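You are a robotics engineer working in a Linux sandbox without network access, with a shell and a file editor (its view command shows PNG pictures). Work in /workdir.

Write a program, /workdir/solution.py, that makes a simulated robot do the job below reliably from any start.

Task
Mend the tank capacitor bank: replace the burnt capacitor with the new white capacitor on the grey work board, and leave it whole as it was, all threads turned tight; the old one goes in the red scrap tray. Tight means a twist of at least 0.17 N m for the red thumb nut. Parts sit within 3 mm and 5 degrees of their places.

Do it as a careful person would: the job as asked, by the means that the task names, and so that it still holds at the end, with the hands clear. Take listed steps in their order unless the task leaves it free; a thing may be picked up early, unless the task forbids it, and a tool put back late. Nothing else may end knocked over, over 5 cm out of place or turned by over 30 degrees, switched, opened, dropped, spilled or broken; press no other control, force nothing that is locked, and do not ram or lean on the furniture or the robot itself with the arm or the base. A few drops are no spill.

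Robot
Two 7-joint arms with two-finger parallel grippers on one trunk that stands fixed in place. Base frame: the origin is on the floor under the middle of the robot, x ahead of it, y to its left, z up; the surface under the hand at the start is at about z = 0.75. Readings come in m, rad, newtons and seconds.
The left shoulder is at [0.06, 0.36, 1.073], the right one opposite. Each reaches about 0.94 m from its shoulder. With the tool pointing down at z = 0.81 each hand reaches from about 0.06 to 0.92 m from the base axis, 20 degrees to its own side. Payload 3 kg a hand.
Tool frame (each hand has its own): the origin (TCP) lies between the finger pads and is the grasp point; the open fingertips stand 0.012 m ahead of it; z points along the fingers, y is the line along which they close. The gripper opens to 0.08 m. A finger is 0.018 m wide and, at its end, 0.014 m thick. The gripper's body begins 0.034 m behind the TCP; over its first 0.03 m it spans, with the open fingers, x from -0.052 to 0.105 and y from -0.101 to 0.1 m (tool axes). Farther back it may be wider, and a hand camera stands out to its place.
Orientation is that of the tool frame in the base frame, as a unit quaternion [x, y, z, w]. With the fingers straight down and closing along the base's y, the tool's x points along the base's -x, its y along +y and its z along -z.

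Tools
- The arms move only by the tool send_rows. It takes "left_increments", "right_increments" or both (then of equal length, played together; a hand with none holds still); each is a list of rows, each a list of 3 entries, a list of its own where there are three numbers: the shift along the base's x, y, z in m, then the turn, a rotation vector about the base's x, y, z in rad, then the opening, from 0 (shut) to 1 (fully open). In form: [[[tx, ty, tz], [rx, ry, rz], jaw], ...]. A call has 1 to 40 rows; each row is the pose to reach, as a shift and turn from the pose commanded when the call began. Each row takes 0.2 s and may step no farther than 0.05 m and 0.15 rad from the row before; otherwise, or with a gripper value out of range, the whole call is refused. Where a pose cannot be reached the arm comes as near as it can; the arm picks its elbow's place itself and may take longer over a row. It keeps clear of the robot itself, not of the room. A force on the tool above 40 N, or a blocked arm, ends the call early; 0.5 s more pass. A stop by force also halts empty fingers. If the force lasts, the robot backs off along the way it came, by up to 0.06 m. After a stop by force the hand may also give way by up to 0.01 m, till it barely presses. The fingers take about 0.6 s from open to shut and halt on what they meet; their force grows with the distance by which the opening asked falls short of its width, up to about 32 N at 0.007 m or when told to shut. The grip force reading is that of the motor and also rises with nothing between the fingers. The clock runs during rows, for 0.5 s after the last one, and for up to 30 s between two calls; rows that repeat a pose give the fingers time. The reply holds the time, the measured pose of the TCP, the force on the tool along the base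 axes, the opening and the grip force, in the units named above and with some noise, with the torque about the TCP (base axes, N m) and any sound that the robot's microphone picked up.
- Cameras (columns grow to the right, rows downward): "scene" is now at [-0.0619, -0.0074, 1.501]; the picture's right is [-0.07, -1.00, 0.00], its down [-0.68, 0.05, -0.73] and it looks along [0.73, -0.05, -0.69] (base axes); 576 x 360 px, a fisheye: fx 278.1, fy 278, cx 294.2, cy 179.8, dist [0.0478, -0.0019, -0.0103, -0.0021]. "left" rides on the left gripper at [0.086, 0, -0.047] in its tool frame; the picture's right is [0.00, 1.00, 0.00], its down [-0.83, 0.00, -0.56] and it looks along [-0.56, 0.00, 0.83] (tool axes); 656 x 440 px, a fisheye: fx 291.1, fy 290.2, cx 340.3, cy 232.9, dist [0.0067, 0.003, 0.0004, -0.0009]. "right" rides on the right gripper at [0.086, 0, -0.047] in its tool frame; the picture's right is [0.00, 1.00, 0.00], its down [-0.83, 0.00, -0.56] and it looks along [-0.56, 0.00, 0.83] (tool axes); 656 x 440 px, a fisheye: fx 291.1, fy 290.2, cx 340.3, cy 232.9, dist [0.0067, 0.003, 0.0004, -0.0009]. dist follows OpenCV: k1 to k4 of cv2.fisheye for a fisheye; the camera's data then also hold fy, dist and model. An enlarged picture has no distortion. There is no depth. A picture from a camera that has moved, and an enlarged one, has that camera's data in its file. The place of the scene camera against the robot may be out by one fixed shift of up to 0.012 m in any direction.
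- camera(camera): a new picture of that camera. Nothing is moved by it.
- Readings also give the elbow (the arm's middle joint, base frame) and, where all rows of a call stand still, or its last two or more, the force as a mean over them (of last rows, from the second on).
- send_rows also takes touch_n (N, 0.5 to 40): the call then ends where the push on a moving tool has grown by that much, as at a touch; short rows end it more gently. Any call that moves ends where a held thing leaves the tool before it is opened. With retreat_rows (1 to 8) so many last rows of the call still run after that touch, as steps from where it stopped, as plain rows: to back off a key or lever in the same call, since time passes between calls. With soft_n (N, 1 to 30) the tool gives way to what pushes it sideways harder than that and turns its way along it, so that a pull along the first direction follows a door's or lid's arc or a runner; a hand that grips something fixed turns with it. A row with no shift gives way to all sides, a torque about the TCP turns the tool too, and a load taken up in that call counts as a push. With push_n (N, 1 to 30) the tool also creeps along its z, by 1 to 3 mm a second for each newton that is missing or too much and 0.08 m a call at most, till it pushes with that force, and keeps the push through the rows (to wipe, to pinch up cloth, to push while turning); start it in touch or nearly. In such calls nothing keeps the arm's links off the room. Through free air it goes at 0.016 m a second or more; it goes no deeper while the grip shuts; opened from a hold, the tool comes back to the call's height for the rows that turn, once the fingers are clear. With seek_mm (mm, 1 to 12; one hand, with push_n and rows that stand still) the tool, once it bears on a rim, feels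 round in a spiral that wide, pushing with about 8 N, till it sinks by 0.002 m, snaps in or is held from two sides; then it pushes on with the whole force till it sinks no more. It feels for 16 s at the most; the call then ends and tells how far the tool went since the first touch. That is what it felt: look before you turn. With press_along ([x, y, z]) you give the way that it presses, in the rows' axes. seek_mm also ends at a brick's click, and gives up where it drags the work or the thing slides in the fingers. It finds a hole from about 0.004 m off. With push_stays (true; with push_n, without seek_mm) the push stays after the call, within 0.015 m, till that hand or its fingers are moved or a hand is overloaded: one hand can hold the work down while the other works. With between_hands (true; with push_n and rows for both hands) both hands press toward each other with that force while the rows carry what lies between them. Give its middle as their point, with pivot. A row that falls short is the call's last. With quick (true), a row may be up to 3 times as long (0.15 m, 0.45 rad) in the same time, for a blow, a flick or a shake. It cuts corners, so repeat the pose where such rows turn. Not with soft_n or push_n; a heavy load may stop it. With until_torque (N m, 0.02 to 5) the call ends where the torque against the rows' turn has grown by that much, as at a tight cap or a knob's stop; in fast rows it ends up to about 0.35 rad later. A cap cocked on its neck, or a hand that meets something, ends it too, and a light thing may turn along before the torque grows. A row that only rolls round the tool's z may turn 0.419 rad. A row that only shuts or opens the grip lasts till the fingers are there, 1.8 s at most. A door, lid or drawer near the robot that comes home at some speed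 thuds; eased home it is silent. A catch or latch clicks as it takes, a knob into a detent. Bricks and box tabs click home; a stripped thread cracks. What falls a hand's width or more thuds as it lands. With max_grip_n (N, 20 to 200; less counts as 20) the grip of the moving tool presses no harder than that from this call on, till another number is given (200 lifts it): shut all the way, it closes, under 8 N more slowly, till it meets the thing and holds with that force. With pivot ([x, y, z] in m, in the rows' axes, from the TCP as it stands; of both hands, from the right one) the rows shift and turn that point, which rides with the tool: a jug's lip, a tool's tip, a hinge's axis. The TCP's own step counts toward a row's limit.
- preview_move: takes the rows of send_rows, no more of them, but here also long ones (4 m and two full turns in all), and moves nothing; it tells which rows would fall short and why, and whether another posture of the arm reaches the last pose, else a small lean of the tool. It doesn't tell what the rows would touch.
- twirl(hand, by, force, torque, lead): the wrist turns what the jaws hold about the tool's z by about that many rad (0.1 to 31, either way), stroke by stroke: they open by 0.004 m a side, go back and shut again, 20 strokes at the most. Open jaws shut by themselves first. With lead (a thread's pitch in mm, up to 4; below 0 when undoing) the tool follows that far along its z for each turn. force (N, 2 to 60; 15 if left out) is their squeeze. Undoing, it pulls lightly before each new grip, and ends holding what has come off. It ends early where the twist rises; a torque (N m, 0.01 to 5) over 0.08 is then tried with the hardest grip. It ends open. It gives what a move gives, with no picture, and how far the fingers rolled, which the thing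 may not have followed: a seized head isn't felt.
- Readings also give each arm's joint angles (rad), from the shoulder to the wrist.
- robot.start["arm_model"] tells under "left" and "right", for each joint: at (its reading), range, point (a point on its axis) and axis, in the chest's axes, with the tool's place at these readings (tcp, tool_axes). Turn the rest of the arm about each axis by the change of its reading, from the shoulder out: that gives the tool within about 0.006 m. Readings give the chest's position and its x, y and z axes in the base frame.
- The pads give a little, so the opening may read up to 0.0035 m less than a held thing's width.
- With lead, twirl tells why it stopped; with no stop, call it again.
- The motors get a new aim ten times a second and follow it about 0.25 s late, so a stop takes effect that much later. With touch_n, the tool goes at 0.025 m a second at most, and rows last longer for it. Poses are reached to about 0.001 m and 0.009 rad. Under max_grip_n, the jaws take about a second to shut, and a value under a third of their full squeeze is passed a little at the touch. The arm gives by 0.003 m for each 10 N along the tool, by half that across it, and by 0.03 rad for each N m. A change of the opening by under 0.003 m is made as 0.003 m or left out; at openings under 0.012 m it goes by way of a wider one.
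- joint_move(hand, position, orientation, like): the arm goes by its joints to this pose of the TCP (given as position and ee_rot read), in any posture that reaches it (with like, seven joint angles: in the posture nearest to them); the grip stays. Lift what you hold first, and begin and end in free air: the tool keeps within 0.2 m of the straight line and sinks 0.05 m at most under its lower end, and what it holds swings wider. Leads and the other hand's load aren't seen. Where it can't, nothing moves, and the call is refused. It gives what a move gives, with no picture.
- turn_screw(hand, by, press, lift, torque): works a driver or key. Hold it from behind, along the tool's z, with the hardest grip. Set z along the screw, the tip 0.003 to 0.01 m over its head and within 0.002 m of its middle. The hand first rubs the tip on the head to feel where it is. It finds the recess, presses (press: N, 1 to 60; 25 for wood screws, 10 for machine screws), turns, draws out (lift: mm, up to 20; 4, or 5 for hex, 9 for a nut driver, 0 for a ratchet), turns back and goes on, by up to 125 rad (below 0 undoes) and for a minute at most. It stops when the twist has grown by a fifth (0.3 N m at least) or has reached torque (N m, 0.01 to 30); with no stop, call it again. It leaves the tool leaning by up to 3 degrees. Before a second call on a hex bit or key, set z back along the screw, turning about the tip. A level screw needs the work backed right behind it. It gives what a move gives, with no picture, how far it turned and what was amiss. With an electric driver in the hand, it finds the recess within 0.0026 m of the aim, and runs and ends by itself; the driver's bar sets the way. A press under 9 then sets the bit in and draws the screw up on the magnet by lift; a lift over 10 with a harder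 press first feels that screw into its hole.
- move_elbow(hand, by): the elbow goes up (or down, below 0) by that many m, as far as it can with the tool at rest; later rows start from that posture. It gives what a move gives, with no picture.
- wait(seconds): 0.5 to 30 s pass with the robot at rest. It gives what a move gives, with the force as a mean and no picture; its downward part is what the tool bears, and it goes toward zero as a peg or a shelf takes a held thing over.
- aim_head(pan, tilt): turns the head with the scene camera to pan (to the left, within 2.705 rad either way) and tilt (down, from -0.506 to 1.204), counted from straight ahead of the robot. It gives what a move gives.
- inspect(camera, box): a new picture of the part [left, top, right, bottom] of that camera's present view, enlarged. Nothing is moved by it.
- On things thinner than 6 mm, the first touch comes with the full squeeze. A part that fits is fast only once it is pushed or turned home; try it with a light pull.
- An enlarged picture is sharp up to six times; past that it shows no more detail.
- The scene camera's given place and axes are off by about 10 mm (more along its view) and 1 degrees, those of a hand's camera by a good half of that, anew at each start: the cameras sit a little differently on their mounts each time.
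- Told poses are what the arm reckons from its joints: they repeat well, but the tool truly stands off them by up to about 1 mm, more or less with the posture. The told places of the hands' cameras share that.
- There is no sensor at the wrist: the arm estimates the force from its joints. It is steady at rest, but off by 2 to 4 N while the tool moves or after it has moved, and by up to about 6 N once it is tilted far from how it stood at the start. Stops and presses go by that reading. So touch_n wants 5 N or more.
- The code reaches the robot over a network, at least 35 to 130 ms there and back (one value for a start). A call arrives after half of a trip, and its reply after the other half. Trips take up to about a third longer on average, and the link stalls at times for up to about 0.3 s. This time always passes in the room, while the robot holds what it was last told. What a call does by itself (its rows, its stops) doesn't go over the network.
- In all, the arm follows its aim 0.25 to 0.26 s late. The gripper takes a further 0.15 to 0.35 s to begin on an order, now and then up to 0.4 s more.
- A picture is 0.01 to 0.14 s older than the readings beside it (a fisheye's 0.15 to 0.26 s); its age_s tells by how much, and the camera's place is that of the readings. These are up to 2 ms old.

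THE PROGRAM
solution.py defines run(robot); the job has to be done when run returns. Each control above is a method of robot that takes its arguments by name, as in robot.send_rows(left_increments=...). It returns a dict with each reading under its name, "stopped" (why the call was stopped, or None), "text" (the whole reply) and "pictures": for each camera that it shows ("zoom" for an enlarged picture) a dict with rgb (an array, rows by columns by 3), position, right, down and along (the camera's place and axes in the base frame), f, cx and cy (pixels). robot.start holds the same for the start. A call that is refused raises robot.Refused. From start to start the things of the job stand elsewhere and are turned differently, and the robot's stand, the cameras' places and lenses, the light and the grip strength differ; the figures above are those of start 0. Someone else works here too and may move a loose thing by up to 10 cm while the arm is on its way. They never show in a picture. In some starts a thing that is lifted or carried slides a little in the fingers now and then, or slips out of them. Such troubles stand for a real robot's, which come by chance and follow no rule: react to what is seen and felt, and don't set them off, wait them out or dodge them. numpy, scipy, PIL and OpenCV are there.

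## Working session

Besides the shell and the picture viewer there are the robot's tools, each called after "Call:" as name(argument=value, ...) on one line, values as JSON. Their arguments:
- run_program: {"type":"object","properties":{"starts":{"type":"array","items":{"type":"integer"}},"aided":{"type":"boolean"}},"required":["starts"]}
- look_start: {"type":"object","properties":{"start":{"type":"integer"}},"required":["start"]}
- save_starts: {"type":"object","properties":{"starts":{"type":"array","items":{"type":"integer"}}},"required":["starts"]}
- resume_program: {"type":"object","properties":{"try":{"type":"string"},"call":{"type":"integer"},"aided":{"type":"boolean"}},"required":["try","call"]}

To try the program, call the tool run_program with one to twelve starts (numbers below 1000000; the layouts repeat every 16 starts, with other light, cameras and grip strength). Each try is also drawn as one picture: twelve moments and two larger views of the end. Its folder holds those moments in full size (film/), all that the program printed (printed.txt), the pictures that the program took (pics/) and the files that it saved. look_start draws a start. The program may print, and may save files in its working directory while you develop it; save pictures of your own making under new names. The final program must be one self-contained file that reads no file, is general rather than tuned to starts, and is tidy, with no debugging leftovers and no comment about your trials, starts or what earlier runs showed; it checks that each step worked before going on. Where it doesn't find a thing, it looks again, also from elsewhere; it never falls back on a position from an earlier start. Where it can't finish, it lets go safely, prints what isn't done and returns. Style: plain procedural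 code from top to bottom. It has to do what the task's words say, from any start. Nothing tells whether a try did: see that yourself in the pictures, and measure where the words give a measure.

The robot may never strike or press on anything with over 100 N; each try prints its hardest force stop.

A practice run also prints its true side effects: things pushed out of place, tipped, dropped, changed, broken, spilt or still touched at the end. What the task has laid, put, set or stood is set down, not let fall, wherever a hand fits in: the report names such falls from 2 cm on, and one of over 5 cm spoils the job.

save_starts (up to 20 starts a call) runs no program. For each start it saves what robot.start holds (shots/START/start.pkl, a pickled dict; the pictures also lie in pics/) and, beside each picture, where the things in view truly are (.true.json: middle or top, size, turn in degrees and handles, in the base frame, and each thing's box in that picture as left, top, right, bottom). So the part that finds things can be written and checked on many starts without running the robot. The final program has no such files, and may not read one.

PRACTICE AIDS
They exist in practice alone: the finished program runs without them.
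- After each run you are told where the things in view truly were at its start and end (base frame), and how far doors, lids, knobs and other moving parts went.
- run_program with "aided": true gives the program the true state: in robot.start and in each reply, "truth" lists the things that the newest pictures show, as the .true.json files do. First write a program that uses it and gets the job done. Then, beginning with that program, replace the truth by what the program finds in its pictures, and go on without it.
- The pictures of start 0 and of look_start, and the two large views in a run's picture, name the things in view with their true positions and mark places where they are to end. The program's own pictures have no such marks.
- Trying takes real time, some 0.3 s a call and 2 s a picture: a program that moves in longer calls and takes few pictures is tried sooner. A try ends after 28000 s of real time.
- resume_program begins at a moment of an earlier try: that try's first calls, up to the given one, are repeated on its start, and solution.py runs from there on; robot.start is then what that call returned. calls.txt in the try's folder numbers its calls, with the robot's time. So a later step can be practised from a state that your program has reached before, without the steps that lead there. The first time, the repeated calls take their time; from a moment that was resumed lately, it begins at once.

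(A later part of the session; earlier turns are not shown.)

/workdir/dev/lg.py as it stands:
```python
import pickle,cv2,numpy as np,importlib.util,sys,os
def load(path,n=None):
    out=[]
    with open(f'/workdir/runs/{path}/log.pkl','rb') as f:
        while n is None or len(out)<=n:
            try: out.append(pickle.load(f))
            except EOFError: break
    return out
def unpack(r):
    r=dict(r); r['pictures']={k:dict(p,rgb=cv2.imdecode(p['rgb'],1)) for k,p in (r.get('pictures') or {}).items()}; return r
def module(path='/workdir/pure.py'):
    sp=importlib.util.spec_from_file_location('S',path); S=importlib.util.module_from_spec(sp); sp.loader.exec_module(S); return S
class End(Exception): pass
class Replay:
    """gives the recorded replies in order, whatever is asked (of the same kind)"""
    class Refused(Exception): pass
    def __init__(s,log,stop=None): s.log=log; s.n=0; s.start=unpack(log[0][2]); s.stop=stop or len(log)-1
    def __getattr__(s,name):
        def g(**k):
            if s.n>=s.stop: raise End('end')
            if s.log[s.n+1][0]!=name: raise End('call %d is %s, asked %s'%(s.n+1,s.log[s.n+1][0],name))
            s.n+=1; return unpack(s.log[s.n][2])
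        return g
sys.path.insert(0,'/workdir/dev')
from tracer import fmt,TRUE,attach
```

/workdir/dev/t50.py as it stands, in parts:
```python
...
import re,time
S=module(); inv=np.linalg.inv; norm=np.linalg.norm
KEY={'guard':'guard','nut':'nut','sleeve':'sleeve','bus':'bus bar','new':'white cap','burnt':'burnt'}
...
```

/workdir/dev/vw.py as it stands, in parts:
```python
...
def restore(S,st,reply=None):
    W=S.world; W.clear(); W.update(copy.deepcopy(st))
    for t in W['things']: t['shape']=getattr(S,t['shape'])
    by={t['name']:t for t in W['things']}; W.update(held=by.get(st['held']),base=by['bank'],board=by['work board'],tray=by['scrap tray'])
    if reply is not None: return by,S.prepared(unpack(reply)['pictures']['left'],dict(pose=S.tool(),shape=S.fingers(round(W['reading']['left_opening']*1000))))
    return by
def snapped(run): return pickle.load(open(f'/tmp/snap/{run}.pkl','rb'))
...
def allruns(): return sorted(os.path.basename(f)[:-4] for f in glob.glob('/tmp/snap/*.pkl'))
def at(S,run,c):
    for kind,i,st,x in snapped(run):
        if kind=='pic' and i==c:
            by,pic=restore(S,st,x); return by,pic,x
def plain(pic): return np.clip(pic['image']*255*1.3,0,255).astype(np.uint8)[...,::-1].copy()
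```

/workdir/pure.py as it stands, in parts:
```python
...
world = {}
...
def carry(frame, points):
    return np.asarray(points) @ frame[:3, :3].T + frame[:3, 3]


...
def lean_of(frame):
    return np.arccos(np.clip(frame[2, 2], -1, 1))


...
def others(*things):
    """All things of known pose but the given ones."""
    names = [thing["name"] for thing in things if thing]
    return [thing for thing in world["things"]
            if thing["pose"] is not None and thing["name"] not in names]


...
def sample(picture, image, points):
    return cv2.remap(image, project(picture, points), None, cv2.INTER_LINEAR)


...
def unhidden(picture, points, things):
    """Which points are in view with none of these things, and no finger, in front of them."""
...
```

View /tmp/v.png

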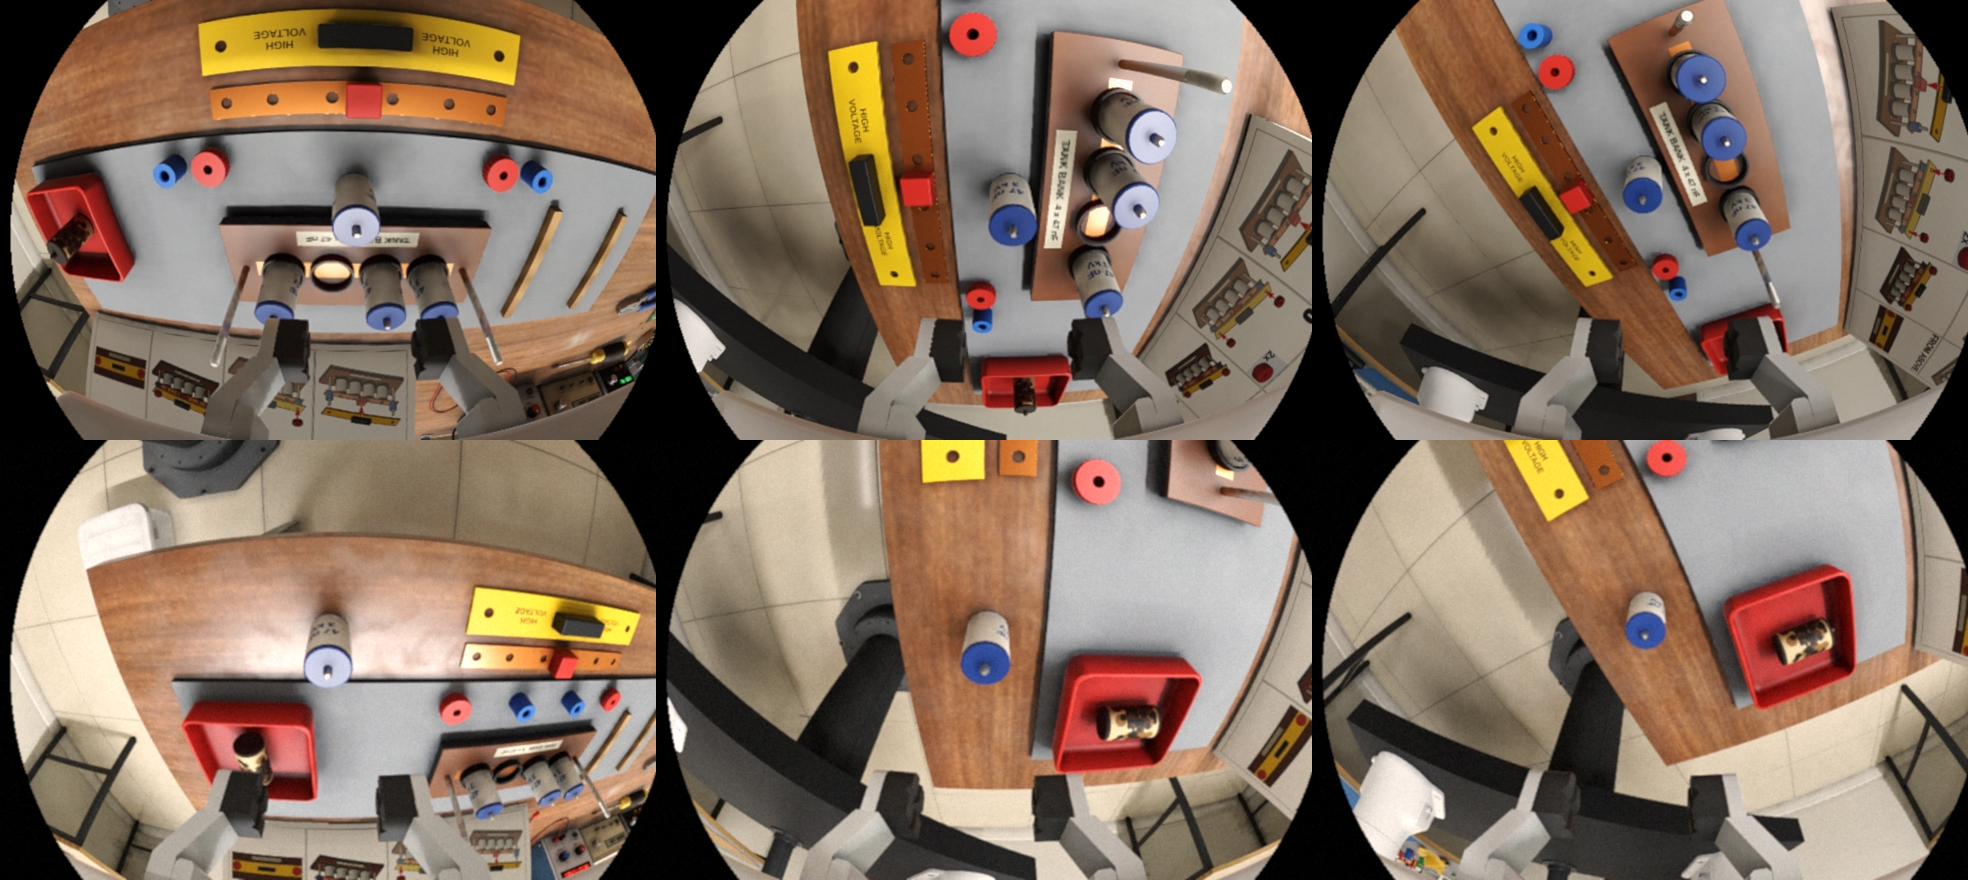

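```bash
cd /workdir; cat > dev/t64.py <<'EOF'
from vw import *
S=module('/workdir/pure.py')
for run,c,px in (('021_start11',168,[(345,222),(366,222),(356,207),(356,240),(300,190),(420,195)]),('021_start15',342,[(316,224),(340,224),(328,208),(328,240),(260,200),(380,280)])):
    by,pic,x=at(S,run,c)
    print(run,S.world['gain']*255)
    for u,v in px:
        rgb=pic['image'][v-1:v+2,u-1:u+2].mean((0,1)); r,g,b=rgb; lv=rgb.max()
        print((u,v),rgb.round(2),pic['rgb'][v,u],'sat %.3f hue %.0f'%((lv-rgb.min())/(lv+0.03),np.degrees(np.arctan2(1.732*(g-b),2*r-g-b))))
EOF
cd dev; python3 t64.py; cd ..; grep -v "track_bank\|track_load" runs/021_start15/trace.txt | sed -n '/transfer burnt/,/ 338 /p' | cut -c1-170
```

```text
021_start11 [0.7680534  0.75847843 0.73402857]
(345, 222) [0.61 0.61 0.67] [202 206 233] sat 0.086 hue -123
(366, 222) [0.58 0.59 0.65] [194 198 224] sat 0.091 hue -124
(356, 207) [0.24 0.24 0.32] [ 71  75 106] sat 0.241 hue -124
(356, 240) [0.57 0.58 0.64] [189 193 222] sat 0.103 hue -125
(300, 190) [0.47 0.48 0.48] [158 160 166] sat 0.006 hue -147
(420, 195) [0.47 0.47 0.47] [156 157 163] sat 0.001 hue -60
021_start15 [0.99391326 0.95249954 0.91725792]
(316, 224) [0.63 0.64 0.71] [164 173 197] sat 0.110 hue -127
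(340, 224) [0.63 0.64 0.7 ] [161 172 194] sat 0.102 hue -127
(328, 208) [0.43 0.45 0.55] [115 127 159] sat 0.212 hue -129
(328, 240) [0.66 0.65 0.71] [164 172 195] sat 0.075 hue -120
(260, 200) [0.79 0.71 0.66] [206 191 186] sat 0.161 hue 21
(380, 280) [0.59 0.59 0.59] [151 158 165] sat 0.004 hue -120
 269.8 126 > transfer burnt capacitor tray
 273.6 128    aim plan_grasp burnt capacitor tray 0.05 = <-17.2 1.0 56.1 y30.1 l0.0> 
 279.4 132    lift burnt capacitor = None grip [ 0.5 -0.  42.2]
 286.1 137 > find burnt capacitor
 290.1 139    search burnt capacitor (pic) = (<-160.5 -60.4 9.5 y-163.8 l45.8>,0.71) 
 299.9 143    search burnt capacitor (pic,pic) 0.06 = (<-181.9 -25.0 13.2 y32.2 l90.0>,0.881) 
 299.9 143    search burnt capacitor (pic,pic) 0.06 = (<-155.3 -62.0 21.1 y-42.6 l71.3>,0.8176) 
 299.9 143    examine burnt capacitor <-160.5 -60.4 9.5 y-163.8 l45.8> = True <-181.9 -25.0 13.2 y32.2 l90.0> loose
 311.1 152    aim plan_grasp burnt capacitor tray 0.05 = <-177.1 -32.6 20.7 y122.2 l21.5> 
 318.6 156    lift burnt capacitor = None grip [11.2  0.   3.6]
 321.5 160    aim plan_release burnt capacitor tray 0.014 = <-254.1 45.5 24.7 y90.1 l21.5> 
 324.4 162    sink 0.7807 0.008 = -2.318e-05 F[-0.8, -0.1, 0.7]
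 326.6 165    search burnt capacitor (pic) = (<-247.6 87.1 -5.9 y-5.7 l0.0>,0.3794) 
 326.6 165    track burnt capacitor = False <-253.5 53.8 17.2 y0.2 l32.9> 0.1962
 326.6 165 > find burnt capacitor
 329.0 167    search burnt capacitor (pic) = (<-256.9 54.4 17.2 y0.8 l90.0>,0.7831) 
 339.3 171    search burnt capacitor (pic,pic) 0.06 = (<-257.0 53.9 17.2 y0.4 l90.0>,0.854) 
 339.3 171    search burnt capacitor (pic,pic) 0.06 = (<-256.7 54.2 18.0 y-0.8 l88.5>,0.7881) 
 339.3 171    examine burnt capacitor <-256.9 54.4 17.2 y0.8 l90.0> = True <-257.0 53.9 17.2 y0.4 l90.0> loose
 339.3 171 > transfer new capacitor (-0.018,0.014)
 350.1 173    aim plan_grasp new capacitor (-0.018,0.014) 0.05 = <-180.7 -75.1 42.1 y90.1 l0.0> 
 355.7 177    lift new capacitor = None grip [ 0.2  0.  42.4]
 362.5 182 > find new capacitor
 366.8 184    search new capacitor (pic) = (<-77.4 -97.4 13.2 y-179.9 l90.0>,0.7177) 
 373.7 188    search new capacitor (pic,pic) 0.06 = (<-77.0 -96.8 13.2 y-179.7 l90.0>,0.6204) 
 373.7 188    search new capacitor (pic,pic) 0.06 = (<-76.8 -96.9 15.0 y-179.7 l89.5>,0.7348) 
 373.7 188    examine new capacitor <-77.4 -97.4 13.2 y-179.9 l90.0> = True <-76.8 -96.9 15.0 y-179.7 l89.5> loose
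 383.1 193    sink 0.7977 0.008 = -0.002128 F[0.1, -0.3, 0.4]
 389.1 198 > find new capacitor
 398.0 201    search new capacitor (pic) = (<-91.5 -97.4 13.2 y-179.4 l90.0>,0.7825) 
 404.9 205    search new capacitor (pic,pic) 0.06 = (<-91.2 -96.7 13.2 y-179.4 l90.0>,0.7444) 
 404.9 205    search new capacitor (pic,pic) 0.06 = (<-91.2 -96.7 14.5 y-179.6 l89.8>,0.8091) 
 404.9 205    examine new capacitor <-91.5 -97.4 13.2 y-179.4 l90.0> = True <-91.2 -96.7 14.5 y-179.6 l89.8> loose
 415.2 209    sink 0.7964 0.008 = -0.001407 F[-0.5, -0.3, 0.3]
 421.3 214 > find new capacitor
 425.2 216    search new capacitor (pic) = (<-106.6 -97.3 13.2 y-179.7 l90.0>,0.7809) 
 432.2 220    search new capacitor (pic,pic) 0.06 = (<-106.4 -96.7 13.2 y-179.4 l90.0>,0.8292) 
 432.2 220    search new capacitor (pic,pic) 0.06 = (<-106.5 -96.7 14.1 y-179.5 l89.2>,0.8356) 
 432.2 220    examine new capacitor <-106.6 -97.3 13.2 y-179.7 l90.0> = True <-106.4 -96.7 13.2 y-179.4 l90.0> loose
 440.2 228    aim plan_grasp new capacitor parked 0.05 = <-106.8 -59.7 18.2 y90.6 l17.2> 
 446.0 232    lift new capacitor = None grip [-33.4   0.   16. ]
 454.8 237    aim plan_release new capacitor parked 0.014 = <-193.8 141.1 33.0 y-44.9 l64.2> 
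 458.5 240    sink 0.789 0.008 = 0.005671 F[0.2, -0.4, 1.3]
 460.7 245    aim plan_release new capacitor parked 0.014 = <-193.9 141.1 33.0 y-44.9 l64.2> 
 464.5 248    sink 0.789 0.008 = 0.005564 F[1.0, 0.5, -0.5]
 466.7 253    aim plan_release new capacitor parked 0.014 = <-194.0 141.3 33.1 y-44.9 l64.2> 
 470.4 256    sink 0.7891 0.008 = 0.005363 F[-0.4, 0.8, 1.1]
 472.6 261    aim plan_release new capacitor parked 0.014 = <-194.0 141.3 33.1 y-44.9 l64.2> 
 476.4 264    sink 0.7891 0.008 = 0.005562 F[0.4, 0.1, 0.5]
 478.6 269    aim plan_release new capacitor parked 0.014 = <-194.0 141.3 33.2 y-44.9 l64.2> 
 482.3 272    sink 0.7892 0.008 = 0.005247 F[0.4, -0.8, 0.1]
 484.5 277    aim plan_release new capacitor parked 0.014 = <-194.0 141.3 33.1 y-44.9 l64.2> 
 488.2 280    sink 0.7891 0.008 = 0.004859 F[1.7, 0.0, 1.1]
 490.5 283    track new capacitor = False <-193.6 142.1 0.9 y44.9 l0.0> 0
 490.5 283 > find new capacitor
 497.9 286    search new capacitor (pic) = (<-127.1 144.4 7.2 y-132.5 l90.0>,0.737) 
 505.0 290    examine new capacitor <-127.1 144.4 7.2 y-132.5 l90.0> = False None loose
 507.5 292    search new capacitor (pic) = (<-161.6 176.4 7.2 y47.8 l90.0>,0.8083) 
 517.1 296    search new capacitor (pic,pic) 0.06 = (<-127.3 144.8 7.2 y-132.3 l90.0>,0.5302) 
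 517.1 296    search new capacitor (pic,pic) 0.06 = (<-127.4 144.8 7.6 y-132.8 l89.2>,0.6126) 
 517.1 296    examine new capacitor <-161.6 176.4 7.2 y47.8 l90.0> = True <-127.4 144.8 7.6 y-132.8 l89.2> loose
 517.1 296 > find new capacitor
 525.8 298    search new capacitor (pic) = (<-126.8 145.0 7.2 y-132.0 l90.0>,0.7597) 
 532.0 302    search new capacitor (pic,pic) 0.06 = (<-126.9 144.7 7.2 y-132.4 l90.0>,0.5543) 
 532.0 302    search new capacitor (pic,pic) 0.06 = (<-126.4 145.0 8.7 y-132.2 l89.4>,0.5757) 
 532.0 302    examine new capacitor <-126.8 145.0 7.2 y-132.0 l90.0> = True <-126.9 144.7 7.2 y-132.4 l90.0> loose
 539.0 310    aim plan_grasp new capacitor parked 0.05 = <-154.3 169.6 12.2 y-42.4 l47.3> 
 544.9 314    lift new capacitor = None grip [21.9  0.  30.7]
 553.5 318    search bus bar (pic) = (<-0.2 121.4 -5.9 y-92.1 l0.0>,0.6263) 
 553.5 318    track bus bar = True <0.0 121.4 -5.3 y-0.0 l0.0> 0.5679
 553.5 318    search guard (pic) = (<-65.2 153.8 -5.9 y51.2 l0.0>,0.1845) 
 557.0 322    search scrap tray (pic) = (<-274.4 36.2 0.1 y43.9 l0.0>,0.8861) 
 557.0 322    track scrap tray = True <-274.4 36.2 0.1 y43.9 l0.0> 0.3439
 561.3 329    search scrap tray (pic) = (<-288.4 33.7 0.1 y108.5 l0.0>,0.3621) 
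 561.3 330    aim plan_release new capacitor parked 0.014 = <-191.5 142.3 31.7 y90.1 l39.9> 
 565.7 333    sink 0.7877 0.008 = 0.0009536 F[0.2, 0.6, -1.0]
 568.1 336    track scrap tray = True <-261.5 47.3 0.1 y47.7 l0.0> 0.5429
 568.1 336    search new capacitor (pic) = (<-191.4 137.4 -5.9 y-3.6 l0.0>,0.8039) 
 568.1 336 > find new capacitor
 570.8 338    track scrap tray = False <-261.5 47.3 0.1 y47.7 l0.0> 0.1963
```

```bash
cd /workdir; for s in 4; do echo == $s; cat runs/021_start$s/printed.txt | cut -c1-200| tail -12; grep -v "track_bank\|track_load" runs/021_start$s/trace.txt | sed -n '/transfer new/,$p' | cut -c1-170| head -70; done
```

```text
== 4
DROP nut 1 t 100.1
Looking for the nut 1 again: it slipped out of the fingers.
DROP burnt capacitor t 311.6
Looking for the burnt capacitor again: it slipped out of the fingers.
DROP new capacitor t 382.2
Looking for the new capacitor again: it slipped out of the fingers.
DROP new capacitor t 415.6
Looking for the new capacitor again: it slipped out of the fingers.
Stopped: there is no place to put the new capacitor down. Not done: fitting the new capacitor, putting the bank together, tightening the nuts.
t 590.0 cpu 56
 365.4 193 > transfer new capacitor (-0.018,0.014)
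 374.0 195    aim plan_grasp new capacitor (-0.018,0.014) 0.05 = <67.3 86.5 41.9 y90.0 l0.0> 
 380.1 199    lift new capacitor = None grip [-0.4 -0.  41.5]
 386.2 204 > find new capacitor
 389.9 206    search new capacitor (pic) = (<55.7 73.7 -0.1 y-71.4 l0.0>,0.8579) 
 397.4 210    search new capacitor (pic,pic) 0.06 = (<55.3 74.2 -0.1 y-77.9 l0.0>,0.8614) 
 397.4 210    search new capacitor (pic,pic) 0.06 = (<55.8 74.1 0.2 y-76.6 l0.7>,0.8623) 
 397.4 210    examine new capacitor <55.7 73.7 -0.1 y-71.4 l0.0> = True <55.3 74.2 -0.1 y-77.9 l0.0> loose
 406.3 212    aim plan_grasp new capacitor (-0.018,0.014) 0.05 = <55.3 74.2 41.9 y90.0 l0.0> 
 412.1 216    lift new capacitor = None grip [-0.4  0.  42.2]
 419.4 221 > find new capacitor
 424.2 223    search sleeve 1 (pic) = (<-70.2 109.0 -6.1 y-2.0 l0.0>,1) 
 424.2 223    track guard = False <1.3 158.1 -5.9 y0.2 l0.0> 0.03783
 424.2 223    search new capacitor (pic) = (<-43.4 143.5 13.0 y17.3 l90.0>,0.6842) 
 428.1 225    search guard (pic) = (<3.3 176.2 -6.1 y-9.1 l0.0>,1) 
 432.1 227    search new capacitor (pic,pic) 0.06 = (<-32.9 99.5 7.0 y-165.3 l90.0>,0.5458) 
 432.1 227    search new capacitor (pic,pic) 0.06 = (<-30.3 99.6 14.0 y-161.2 l82.1>,0.6884) 
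 432.1 227    examine new capacitor <-43.4 143.5 13.0 y17.3 l90.0> = True <-30.3 99.6 14.0 y-161.2 l82.1> loose
 443.3 235    aim plan_grasp new capacitor parked 0.05 = <-44.6 144.9 12.3 y107.6 l30.1> 
 449.8 239    lift new capacitor = None grip [-42.    0.   21.9]
 457.1 244    aim plan_release new capacitor parked 0.014 = <-307.5 134.5 41.8 y45.0 l67.8> 
 462.7 248    sink 0.7978 0.008 = 0.00105 F[0.7, -0.5, 2.8]
 465.2 251 > find new capacitor
 469.7 253    search new capacitor (pic) = (<-288.3 155.7 7.0 y-22.9 l90.0>,0.7886) 
 477.2 257    search new capacitor (pic,pic) 0.06 = (<-308.6 140.4 -6.1 y1.4 l0.0>,0.4182) 
 477.2 257    search new capacitor (pic,pic) 0.06 = (<-302.5 141.7 1.3 y-28.2 l0.3>,0.7191) 
 477.2 257    examine new capacitor <-288.3 155.7 7.0 y-22.9 l90.0> = True <-302.5 141.7 1.3 y-28.2 l0.3> loose
 485.2 259    aim plan_grasp new capacitor (-0.018,0.014) 0.05 = <-302.7 141.6 43.3 y90.0 l0.0> 
 490.9 263    lift new capacitor = None grip [ 0.2  0.2 41.6]
 495.4 265    aim plan_release new capacitor (-0.018,0.014) 0.014 = <-16.2 0.7 56.3 y30.0 l0.3> 
 499.6 268    sink 0.8123 0.008 = 0.006497 F[0.9, -0.4, 0.2]
 501.7 271    aim plan_release new capacitor (-0.018,0.014) 0.014 = <-16.3 0.8 56.3 y30.0 l0.3> 
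 505.9 274    sink 0.8123 0.008 = 0.006424 F[1.0, -1.1, -0.3]
 508.0 277    aim plan_release new capacitor (-0.018,0.014) 0.014 = <-16.3 0.6 56.1 y30.0 l0.3> 
 512.1 280    sink 0.8121 0.008 = 0.006648 F[0.3, -2.0, 0.5]
 514.3 283    aim plan_release new capacitor (-0.018,0.014) 0.014 = <-16.4 0.6 56.1 y30.0 l0.3> 
 519.6 287    sink 0.8121 0.008 = 0.006529 F[1.5, -1.1, 0.8]
 521.7 290    aim plan_release new capacitor (-0.018,0.014) 0.014 = <-16.6 0.6 55.8 y30.0 l0.3> 
 529.0 296    sink 0.8118 0.008 = 0.006684 F[1.1, -0.6, 0.8]
 531.2 299    aim plan_release new capacitor (-0.018,0.014) 0.014 = <-16.4 0.7 55.7 y30.0 l0.3> 
 538.7 305    sink 0.8117 0.008 = 0.007597 F[1.3, -0.5, 0.5]
 540.9 308    aim plan_release new capacitor (-0.018,0.014) 0.014 = <-16.4 0.5 55.5 y30.0 l0.3> 
 544.9 311    sink 0.8115 0.008 = 0.006696 F[0.8, -1.1, 1.1]
 549.9 314    aim plan_release new capacitor parked 0.014 = <-143.1 80.8 41.8 y90.0 l0.3> 
 553.8 317    sink 0.7978 0.008 = 0.006137 F[1.0, -1.4, 0.1]
 556.0 320    aim plan_release new capacitor parked 0.014 = <-143.1 80.8 41.6 y90.0 l0.3> 
 559.7 323    sink 0.7976 0.008 = 0.00603 F[0.7, -1.8, 0.4]
 562.0 326    aim plan_release new capacitor parked 0.014 = <-143.1 80.8 41.6 y90.0 l0.3> 
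 565.8 329    sink 0.7976 0.008 = 0.00553 F[1.0, -0.8, 1.6]
 566.7 330 > withdraw
 568.0 332    aim plan_release new capacitor parked 0.014 = <-143.1 80.8 41.6 y90.0 l0.3> 
 571.8 335    sink 0.7976 0.008 = 0.00493 F[0.4, -0.5, -0.8]
 574.3 338    search new capacitor (pic) = (<-140.0 89.8 -0.1 y-37.7 l0.0>,0.08892) 
 574.3 338    track new capacitor = False <-143.6 80.9 4.8 y-28.2 l0.0> 0.08892
 574.3 338 > find new capacitor
 576.4 340    search new capacitor (pic) = (<-139.7 28.0 13.0 y-176.4 l90.0>,0.8526) 
 583.5 344    search new capacitor (pic,pic) 0.06 = (<-139.8 28.7 13.0 y-176.6 l90.0>,0.7959) 
 583.5 344    search new capacitor (pic,pic) 0.06 = (<-139.8 28.7 13.2 y-176.6 l89.6>,0.8164) 
 583.5 344    examine new capacitor <-139.7 28.0 13.0 y-176.4 l90.0> = True <-139.8 28.7 13.0 y-176.6 l90.0> loose
```

```bash
cd /workdir; for s in 6; do echo == $s; cat runs/021_start$s/printed.txt | cut -c1-200| tail -12; grep -v "track_bank\|track_load" runs/021_start$s/trace.txt | sed -n '/transfer burnt/,$p' | cut -c1-170| head -50; done; echo; grep -v "track_bank\|track_load" runs/021_start13/trace.txt | tail -12 | cut -c1-170;  echo; grep -v "track_bank\|track_load" runs/021_start9/trace.txt | tail -12 | cut -c1-170
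```

```text
== 6
DROP sleeve 1 t 221.7
Looking for the sleeve 1 again: it slipped out of the fingers.
DROP burnt capacitor t 302.7
Looking for the burnt capacitor again: it slipped out of the fingers.
Stopped: the fingers cannot get round the burnt capacitor. Not done: putting the burnt capacitor in the tray, fitting the new capacitor, putting the bank together, tightening the nuts.
t 445.8 cpu 67
 290.8 140 > transfer burnt capacitor tray
 294.6 142    aim plan_grasp burnt capacitor tray 0.05 = <-17.7 -1.1 56.4 y30.1 l0.0> 
 300.7 146    lift burnt capacitor = None grip [ 0.2 -0.  41.6]
 306.4 151 > find burnt capacitor
 311.4 153    search sleeve 2 (pic) = (<39.0 52.7 0.4 y29.0 l0.0>,0.8494) 
 311.4 153    search burnt capacitor (pic) = (<93.8 100.2 7.1 y-139.0 l45.8>,0.605) 
 321.8 157    search sleeve 2 (pic) = (<38.4 51.2 0.4 y47.0 l0.0>,0.5466) 
 321.8 157    track sleeve 2 = False <39.6 53.6 0.4 y47.5 l0.0> 0.5466
 321.8 157    search burnt capacitor (pic,pic) 0.06 = (<89.1 136.3 3.8 y6.3 l45.8>,0.4558) 
 321.8 157    search burnt capacitor (pic,pic) 0.06 = (<74.0 124.7 -20.3 y10.1 l30.5>,0.5034) 
 321.8 157    examine burnt capacitor <93.8 100.2 7.1 y-139.0 l45.8> = False None loose
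 329.4 159    search burnt capacitor (pic) = (<90.6 94.9 10.8 y-177.9 l90.0>,0.7809) 
 340.5 163    search sleeve 2 (pic) = (<39.3 52.4 0.4 y41.7 l0.0>,0.4861) 
 340.5 163    track sleeve 2 = False <39.2 53.1 0.4 y45.5 l0.0> 0.4861
 340.5 163    search burnt capacitor (pic,pic) 0.06 = (<89.1 136.0 3.8 y2.5 l45.8>,0.4861) 
 340.5 163    search burnt capacitor (pic,pic) 0.06 = (<89.6 135.8 -0.3 y15.8 l44.3>,0.4681) 
 340.5 163    examine burnt capacitor <90.6 94.9 10.8 y-177.9 l90.0> = False None loose
 348.6 165    search burnt capacitor (pic) = (<94.3 91.6 7.5 y-175.0 l90.0>,0.6981) 
 359.3 169    search sleeve 2 (pic) = (<40.2 54.8 0.4 y48.7 l0.0>,0.5778) 
 359.3 169    track sleeve 2 = True <40.2 54.9 0.4 y41.6 l0.0> 0.5778
 359.3 169    search burnt capacitor (pic,pic) 0.06 = (<89.1 136.1 7.1 y4.3 l45.8>,0.4973) 
 359.3 169    search burnt capacitor (pic,pic) 0.06 = (<88.7 136.5 2.4 y-6.3 l52.3>,0.4915) 
 359.3 169    examine burnt capacitor <94.3 91.6 7.5 y-175.0 l90.0> = False None loose
 368.2 171    search burnt capacitor (pic) = (<96.0 91.1 10.8 y-168.4 l90.0>,0.5735) 
 380.0 175    search sleeve 2 (pic) = (<39.7 54.2 0.4 y64.5 l0.0>,0.4861) 
 380.0 175    track sleeve 2 = True <39.9 54.5 0.4 y65.8 l0.0> 0.4861
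 380.0 175    search burnt capacitor (pic,pic) 0.06 = (<89.6 139.8 10.8 y0.1 l90.0>,0.8316) 
 380.0 175    search burnt capacitor (pic,pic) 0.06 = (<89.2 139.4 8.7 y-0.4 l88.4>,0.738) 
 380.0 175    examine burnt capacitor <96.0 91.1 10.8 y-168.4 l90.0> = True <89.6 139.8 10.8 y0.1 l90.0> loose
 390.6 177    aim plan_grasp burnt capacitor tray 0.05 = <89.6 102.8 18.3 y90.1 l8.6> 
 396.8 181    lift burnt capacitor = None grip [35.6  0.  13.3]
 401.2 183    aim plan_release burnt capacitor tray 0.014 = <-254.5 18.9 24.7 y90.1 l8.8> 
 403.9 185    sink 0.7807 0.008 = 0.002415 F[-0.7, 0.1, 2.2]
 406.4 188    search burnt capacitor (pic) = (<-260.1 47.4 4.4 y-6.3 l0.0>,0.48) 
 406.4 188    track burnt capacitor = False <-255.0 55.8 19.9 y0.3 l32.7> 0.2383
 406.4 188 > find burnt capacitor
 408.7 190    search new capacitor (pic) = (<-173.5 56.7 0.4 y-29.1 l0.0>,0.6645) 
 408.7 190    search burnt capacitor (pic) = (<-259.0 58.2 17.5 y0.7 l90.0>,0.7053) 
 418.7 194    search burnt capacitor (pic,pic) 0.06 = (<-258.7 69.0 17.5 y0.3 l90.0>,0.4479) 
 418.7 194    search burnt capacitor (pic,pic) 0.06 = (<-252.3 45.9 13.3 y-23.0 l54.9>,0.4737) 
 418.7 194    examine burnt capacitor <-259.0 58.2 17.5 y0.7 l90.0> = False None loose
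 424.6 196    search burnt capacitor (pic) = (<-261.3 50.2 13.8 y31.4 l45.8>,0.6448) 
 434.9 200    search burnt capacitor (pic,pic) 0.06 = (<-258.6 69.4 17.5 y0.1 l90.0>,0.4352) 
 434.9 200    search burnt capacitor (pic,pic) 0.06 = (<-279.2 90.0 -3.3 y84.6 l80.6>,0.6382) 
 434.9 200    examine burnt capacitor <-261.3 50.2 13.8 y31.4 l45.8> = True <-279.2 90.0 -3.3 y84.6 l80.6> loose
 434.9 200 > withdraw

  25.4 14 > transfer nut 1 parked
  33.7 17    aim plan_turn nut 1 -1 0.04 = <-85.0 0.6 100.9 y-97.8 l0.0> 
  93.6 34    lift nut 1 = None grip [ 0.1 -0.1 15.2]
 100.6 39 > find nut 1
 105.5 41    search new capacitor (pic) = (<-142.7 68.4 0.1 y-53.2 l0.0>,0.6348) 
 105.5 41    search nut 1 (pic) = (<-92.1 54.5 0.1 y-52.6 l0.0>,1) 
 107.6 43    search new capacitor (pic) = (<-142.4 68.5 0.1 y-53.6 l0.0>,0.5662) 
 107.6 43    track new capacitor = True <-142.5 68.5 0.1 y-54.1 l0.0> 0.5662
 111.4 45    search nut 1 (pic,pic) 0.06 = (<-92.1 55.1 0.1 y-51.6 l0.0>,1) 
 111.4 45    search nut 1 (pic,pic) 0.06 = (<-92.0 54.3 0.8 y-45.7 l6.2>,1) 
 111.4 45    examine nut 1 <-92.1 54.5 0.1 y-52.6 l0.0> = True <-92.1 55.1 0.1 y-51.6 l0.0> loose
 111.4 49 > withdraw

  24.9 14    search new capacitor (pic) = (<-145.3 24.8 -0.0 y-52.7 l0.0>,0.7896) 
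  24.9 14    search new capacitor (pic) = (<-144.3 25.3 -0.0 y-31.7 l0.0>,0.8837) 
  24.9 14    search new capacitor (pic) = (<-144.6 24.9 -0.0 y-52.0 l0.0>,0.8474) 
  24.9 14    spot new capacitor (pic,pic,pic,pic) = None <-144.3 25.3 -0.0 y-31.7 l0.0> board <-1.0 -0.6 0.0 y0.1 l0.0>
  24.9 14 > transfer nut 1 parked
  33.2 17    aim plan_turn nut 1 -1 0.04 = <-84.4 -0.8 100.8 y-97.8 l0.0> 
  92.1 34    lift nut 1 = None grip [ 0.1  0.1 14.5]
  97.5 39 > find nut 1
 103.2 41    search new capacitor (pic) = (<-144.7 24.6 -0.0 y-20.3 l0.0>,0.64) 
 112.4 45    search new capacitor (pic) = (<-144.7 24.6 -0.0 y-29.4 l0.0>,0.6245) 
 114.9 47    search new capacitor (pic) = (<-145.5 24.8 -0.0 y-31.0 l0.0>,0.6333) 
 129.6 55 > withdraw
```

```bash
cd /workdir; cat > dev/t64.py <<'EOF'
from vw import *
S=module('/workdir/pure.py')
ims=[]
for items in ((('021_start6',155),('021_start6',157),('021_start6',188)),(('021_start6',192),('021_start6',194),('021_start15',322))):
    row=[]
    for run,c in items:
        by,pic,x=at(S,run,c); row.append(plain(pic))
    ims.append(np.hstack(row))
cv2.imwrite('/tmp/v.png',np.vstack(ims))
EOF
cd dev; python3 t64.py
```

```text
(no output)
```

View /tmp/v.png

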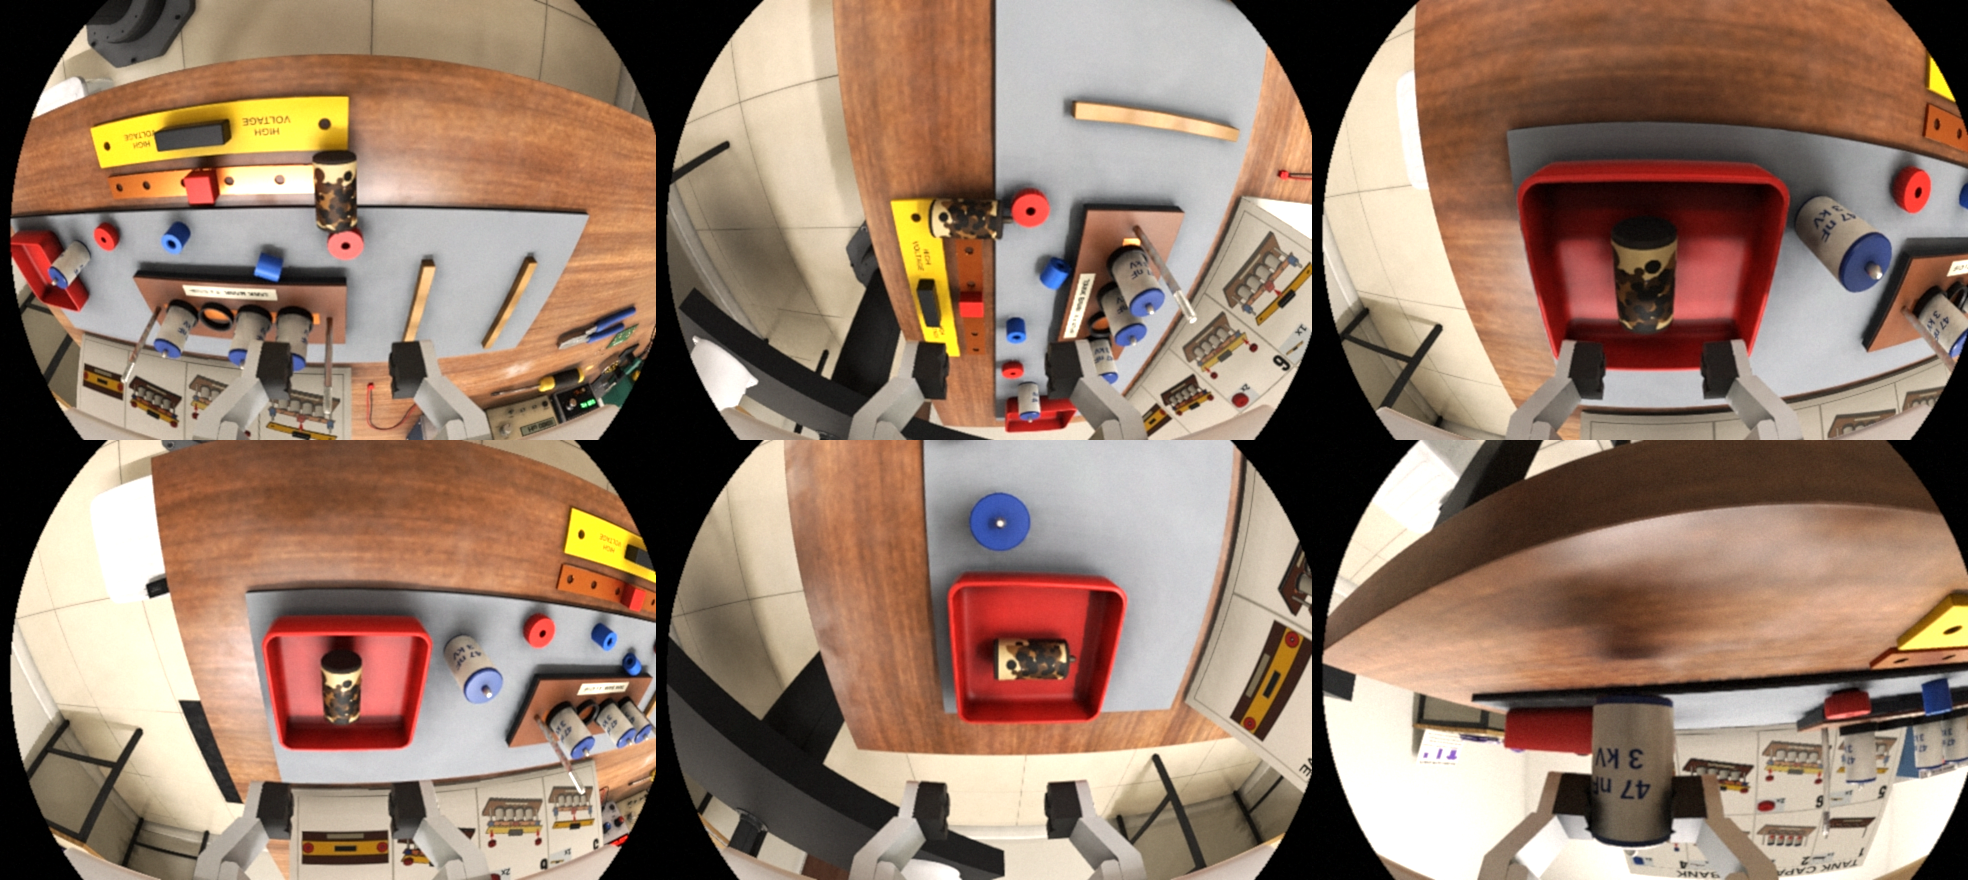

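```bash
cd /workdir; sed -n 30,80p dev/t50.py; cat dev/ed.py; ls /tmp/snap | wc -l; ls /tmp/snap | cut -c1-3 | uniq -c
```

```text
                pics.append((i,st,x))
            yield run,int(m[1]),name,key,pics
if __name__=='__main__':
  for run,c,name,key,pics in episodes(*sys.argv[1:3]):
    out=[]; P=[]; t=None; t0=time.time()
    for i,st,x in pics[:3]:
        by,pic=restore(S,st,x); t=truth(x,key,by,name) or t; P.append(pic)
    if t is None or t['centre'][2]<0.7: continue
    last=S.pose(t['centre'],(0,0,np.pi/4)); th=dict(by[name],pose=last)
    out.append('one '+desc(*S.search(th,P[:1],fallen=True),t,key))
    if len(P)==3:
        out.append('two '+desc(*S.search(th,P[1:],0.06,True),t,key)); out.append('any '+desc(*S.search(th,P[1:],0.06,True,S.ANYHOW),t,key))
        if key=='nut':
            for l in (0,np.pi):
                r=[S.fit([dict(th,pose=g)],P[1:],S.ON_SURFACE,reach=0.009)[1] or 0 for g in S.likely_poses(P[1],th,[l])]; out.append('%.2f'%max(r+[0]))
    print(run[1:3]+run[9:],c,name,((inv(TRUE)@np.r_[t['centre'],1])[:3]*1e3).round().astype(int),'tilt',t.get('tilt'),'|',' | '.join(out),'%.0fs'%(time.time()-t0))
def sub(f,a,b):
    f='/workdir/src/'+{x[0]:x for x in __import__('os').listdir('/workdir/src')}[f]
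    s=open(f).read(); assert s.count(a)==1,(f,s.count(a),a); open(f,'w').write(s.replace(a,b))
def func(f,name,new):
    import re
    f='/workdir/src/'+{x[0]:x for x in __import__('os').listdir('/workdir/src')}[f]
    s=open(f).read(); m=re.search(r'^def %s\(.*?(?=^def |^# ---|^@|\Z)'%name,s,re.S|re.M); assert m,name
    open(f,'w').write(s[:m.start()]+(new.strip('\n')+'\n\n\n' if new.strip() else '')+s[m.end():])
77
      5 012
     12 013
     12 016
     12 017
     12 018
     12 019
     12 021
```

```bash
cd /workdir; export OMP_NUM_THREADS=1 OPENBLAS_NUM_THREADS=1; sed -i 's#^S=module(); inv#S=module(os.environ.get("P","/workdir/pure.py")); inv#' dev/t50.py; (cd dev; P=/workdir/dev/v021.py python3 t50.py > /tmp/t50_base.txt 2>&1 &) ; cat > dev/t65.py <<'EOF'
"""saturation / level of the blue tops, and of the board, in all pictures"""
from vw import *
S=module('/workdir/pure.py'); norm=np.linalg.norm
tops=[];board=[]
for run in allruns():
    if run[:3] not in('018','021','017'): continue
    for kind,i,st,x in snapped(run):
        if kind!='pic' or i<15: continue
        by,pic=restore(S,st,x)
        for t in S.others():
            if t['shape'] in (S.CAPACITOR,) or t['name'].startswith('sleeve'):
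                if t['place']=='held' or S.lean_of(t['pose'])>0.1: continue
                r=0.009 if t['shape'] is S.CAPACITOR else 0.0062
                a=np.arange(12)*np.pi/6; P=S.carry(t['pose'],np.c_[r*np.cos(a),r*np.sin(a),0*a+t['shape']['top']])
                ok=S.unhidden(pic,P,S.others(t))
                if ok.all() and norm(P[0]-pic['eye'])<0.25:
                    tops.append((run,i,t['name'],np.median(S.sample(pic,pic['image'],P[None])[0],0)))
        P=S.carry(by['work board']['pose'],[(x_,y_,0) for x_ in np.linspace(-0.3,0.14,45) for y_ in np.linspace(-0.09,0.09,10)])
        ok=S.unhidden(pic,P,[dict(t) for t in S.others(by['work board'])]); P=P[ok]
        if len(P): board.append(S.sample(pic,pic['image'],P[None])[0])
pickle.dump((tops,np.vstack(board)),open('/tmp/t65.pkl','wb'))
EOF
cd dev; sed -i "s/t\['shape'\] in (S.CAPACITOR,)/t['shape'] is S.CAPACITOR/" t65.py; time python3 t65.py
python3 - <<'EOF'
import pickle,numpy as np
tops,B=pickle.load(open('/tmp/t65.pkl','rb'))
def hs(rgb):
    r,g,b=np.moveaxis(rgb,-1,0); lv=rgb.max(-1); return np.degrees(np.arctan2(1.732*(g-b),2*r-g-b)),(lv-rgb.min(-1))/(lv+0.03),lv
for nm in ('cap','sleeve'):
    T=np.array([t[3] for t in tops if nm in t[2]]); h,s,l=hs(T); blue=np.abs(h+132)<33
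    print(nm,len(T),blue.mean())
    for a,b in ((0,.05),(.05,.08),(.08,.11),(.11,.14),(.14,.17),(.17,.2),(.2,.26),(.26,1)):
        m=blue&(s>=a)&(s<b)
        if m.any(): print('  sat',a,b,m.sum(),'level',np.percentile(l[m],[0,10,50,100]).round(2))
h,s,l=hs(B); blue=np.abs(h+132)<33; print('board',len(B))
for a,b in ((0,.2),(.2,.3),(.3,.4),(.4,.5),(.5,.6),(.6,.7),(.7,2)):
    m=(l>=a)&(l<b); print('  level',a,b,m.sum(),np.percentile((s*blue)[m],[50,90,99,99.7]).round(3))
EOF
```

```text
cap 915 0.9836065573770492
  sat 0.05 0.08 1 level [0.73 0.73 0.73 0.73]
  sat 0.08 0.11 11 level [0.57 0.64 0.69 0.71]
  sat 0.11 0.14 21 level [0.56 0.64 0.67 0.75]
  sat 0.14 0.17 38 level [0.54 0.61 0.72 0.81]
  sat 0.17 0.2 45 level [0.55 0.62 0.69 0.8 ]
  sat 0.2 0.26 89 level [0.22 0.55 0.65 0.78]
  sat 0.26 1 695 level [0.13 0.31 0.51 0.74]
sleeve 854 0.9953161592505855
  sat 0 0.05 4 level [0.52 0.52 0.55 0.61]
  sat 0.17 0.2 1 level [0.4 0.4 0.4 0.4]
  sat 0.26 1 845 level [0.23 0.49 0.66 0.92]
board 282695
  level 0 0.2 8351 [0.    0.    0.082 0.342]
  level 0.2 0.3 14458 [0.    0.009 0.139 0.372]
  level 0.3 0.4 22668 [0.    0.035 0.086 0.305]
  level 0.4 0.5 60899 [0.    0.028 0.061 0.169]
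  level 0.5 0.6 132411 [0.    0.018 0.038 0.062]
  level 0.6 0.7 42540 [0.    0.017 0.03  0.112]
  level 0.7 2 1368 [0.    0.    0.45  0.546]
real	0m23.763s
user	0m23.122s
sys	0m0.366s
```

```bash
cd /workdir; export OMP_NUM_THREADS=1 OPENBLAS_NUM_THREADS=1; cat > dev/t66.py <<'EOF'
from vw import *
S=module('/workdir/pure.py'); norm=np.linalg.norm
tops=[]
for run in allruns():
    if run[:3] not in('018','021','017','019'): continue
    for kind,i,st,x in snapped(run):
        if kind!='pic' or i<15: continue
        by,pic=restore(S,st,x)
        for t in S.others():
            k=t['name'].split()[0]
            if k in('nut','bus','guard'):
                if t['place']=='held' or S.lean_of(t['pose'])>0.1: continue
                r=dict(nut=.009,bus=.007,guard=.013)[k]; z=dict(nut=.013,bus=.017,guard=.004)[k]
                a=np.arange(12)*np.pi/6; P=S.carry(t['pose'],np.c_[r*np.cos(a)+0.05*(k=='guard'),r*np.sin(a),0*a+z])
                ok=S.unhidden(pic,P,S.others(t))
                if ok.all() and norm(P[0]-pic['eye'])<0.25:
                    tops.append((run,i,t['name'],np.median(S.sample(pic,pic['image'],P[None])[0],0)))
def hs(rgb):
    r,g,b=np.moveaxis(rgb,-1,0); lv=rgb.max(-1); return np.degrees(np.arctan2(1.732*(g-b),2*r-g-b)),(lv-rgb.min(-1))/(lv+0.03),lv
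for nm,c in (('nut',0),('bus',0),('guard',51)):
    T=np.array([t[3] for t in tops if nm in t[2]]); h,s,l=hs(T); blue=np.abs(h-c)<15
    print(nm,len(T),blue.mean(),'hue',np.percentile(h[blue],[0,1,50,99,100]).round())
    for a,b in ((0,.15),(.15,.2),(.2,.25),(.25,.3),(.3,.35),(.35,.4),(.4,.5),(.5,1)):
        m=blue&(s>=a)&(s<b)
        if m.any(): print('  sat',a,b,m.sum(),'level',np.percentile(l[m],[0,10,50,100]).round(2),'hue',np.percentile(h[m],[0,50,100]).round())
EOF
cd dev; python3 t66.py
```

```text
nut 2305 0.9986984815618222 hue [-4.  1.  3.  5.  7.]
  sat 0 0.15 1 level [0.5 0.5 0.5 0.5] hue [-4. -4. -4.]
  sat 0.4 0.5 49 level [0.52 0.69 0.78 0.88] hue [0. 3. 7.]
  sat 0.5 1 2252 level [0.29 0.62 0.75 0.97] hue [0. 3. 6.]
bus 626 0.9936102236421726 hue [1. 1. 3. 5. 7.]
  sat 0.35 0.4 3 level [0.59 0.61 0.68 0.7 ] hue [3. 5. 7.]
  sat 0.4 0.5 46 level [0.59 0.7  0.77 0.91] hue [3. 4. 6.]
  sat 0.5 1 573 level [0.29 0.61 0.76 0.99] hue [1. 3. 6.]
guard 981 0.9949031600407747 hue [40. 41. 47. 59. 62.]
  sat 0.35 0.4 4 level [0.76 0.76 0.76 0.77] hue [54. 57. 61.]
  sat 0.4 0.5 21 level [0.75 0.76 0.82 0.96] hue [44. 49. 62.]
  sat 0.5 1 951 level [0.34 0.63 0.83 1.12] hue [40. 47. 62.]
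```

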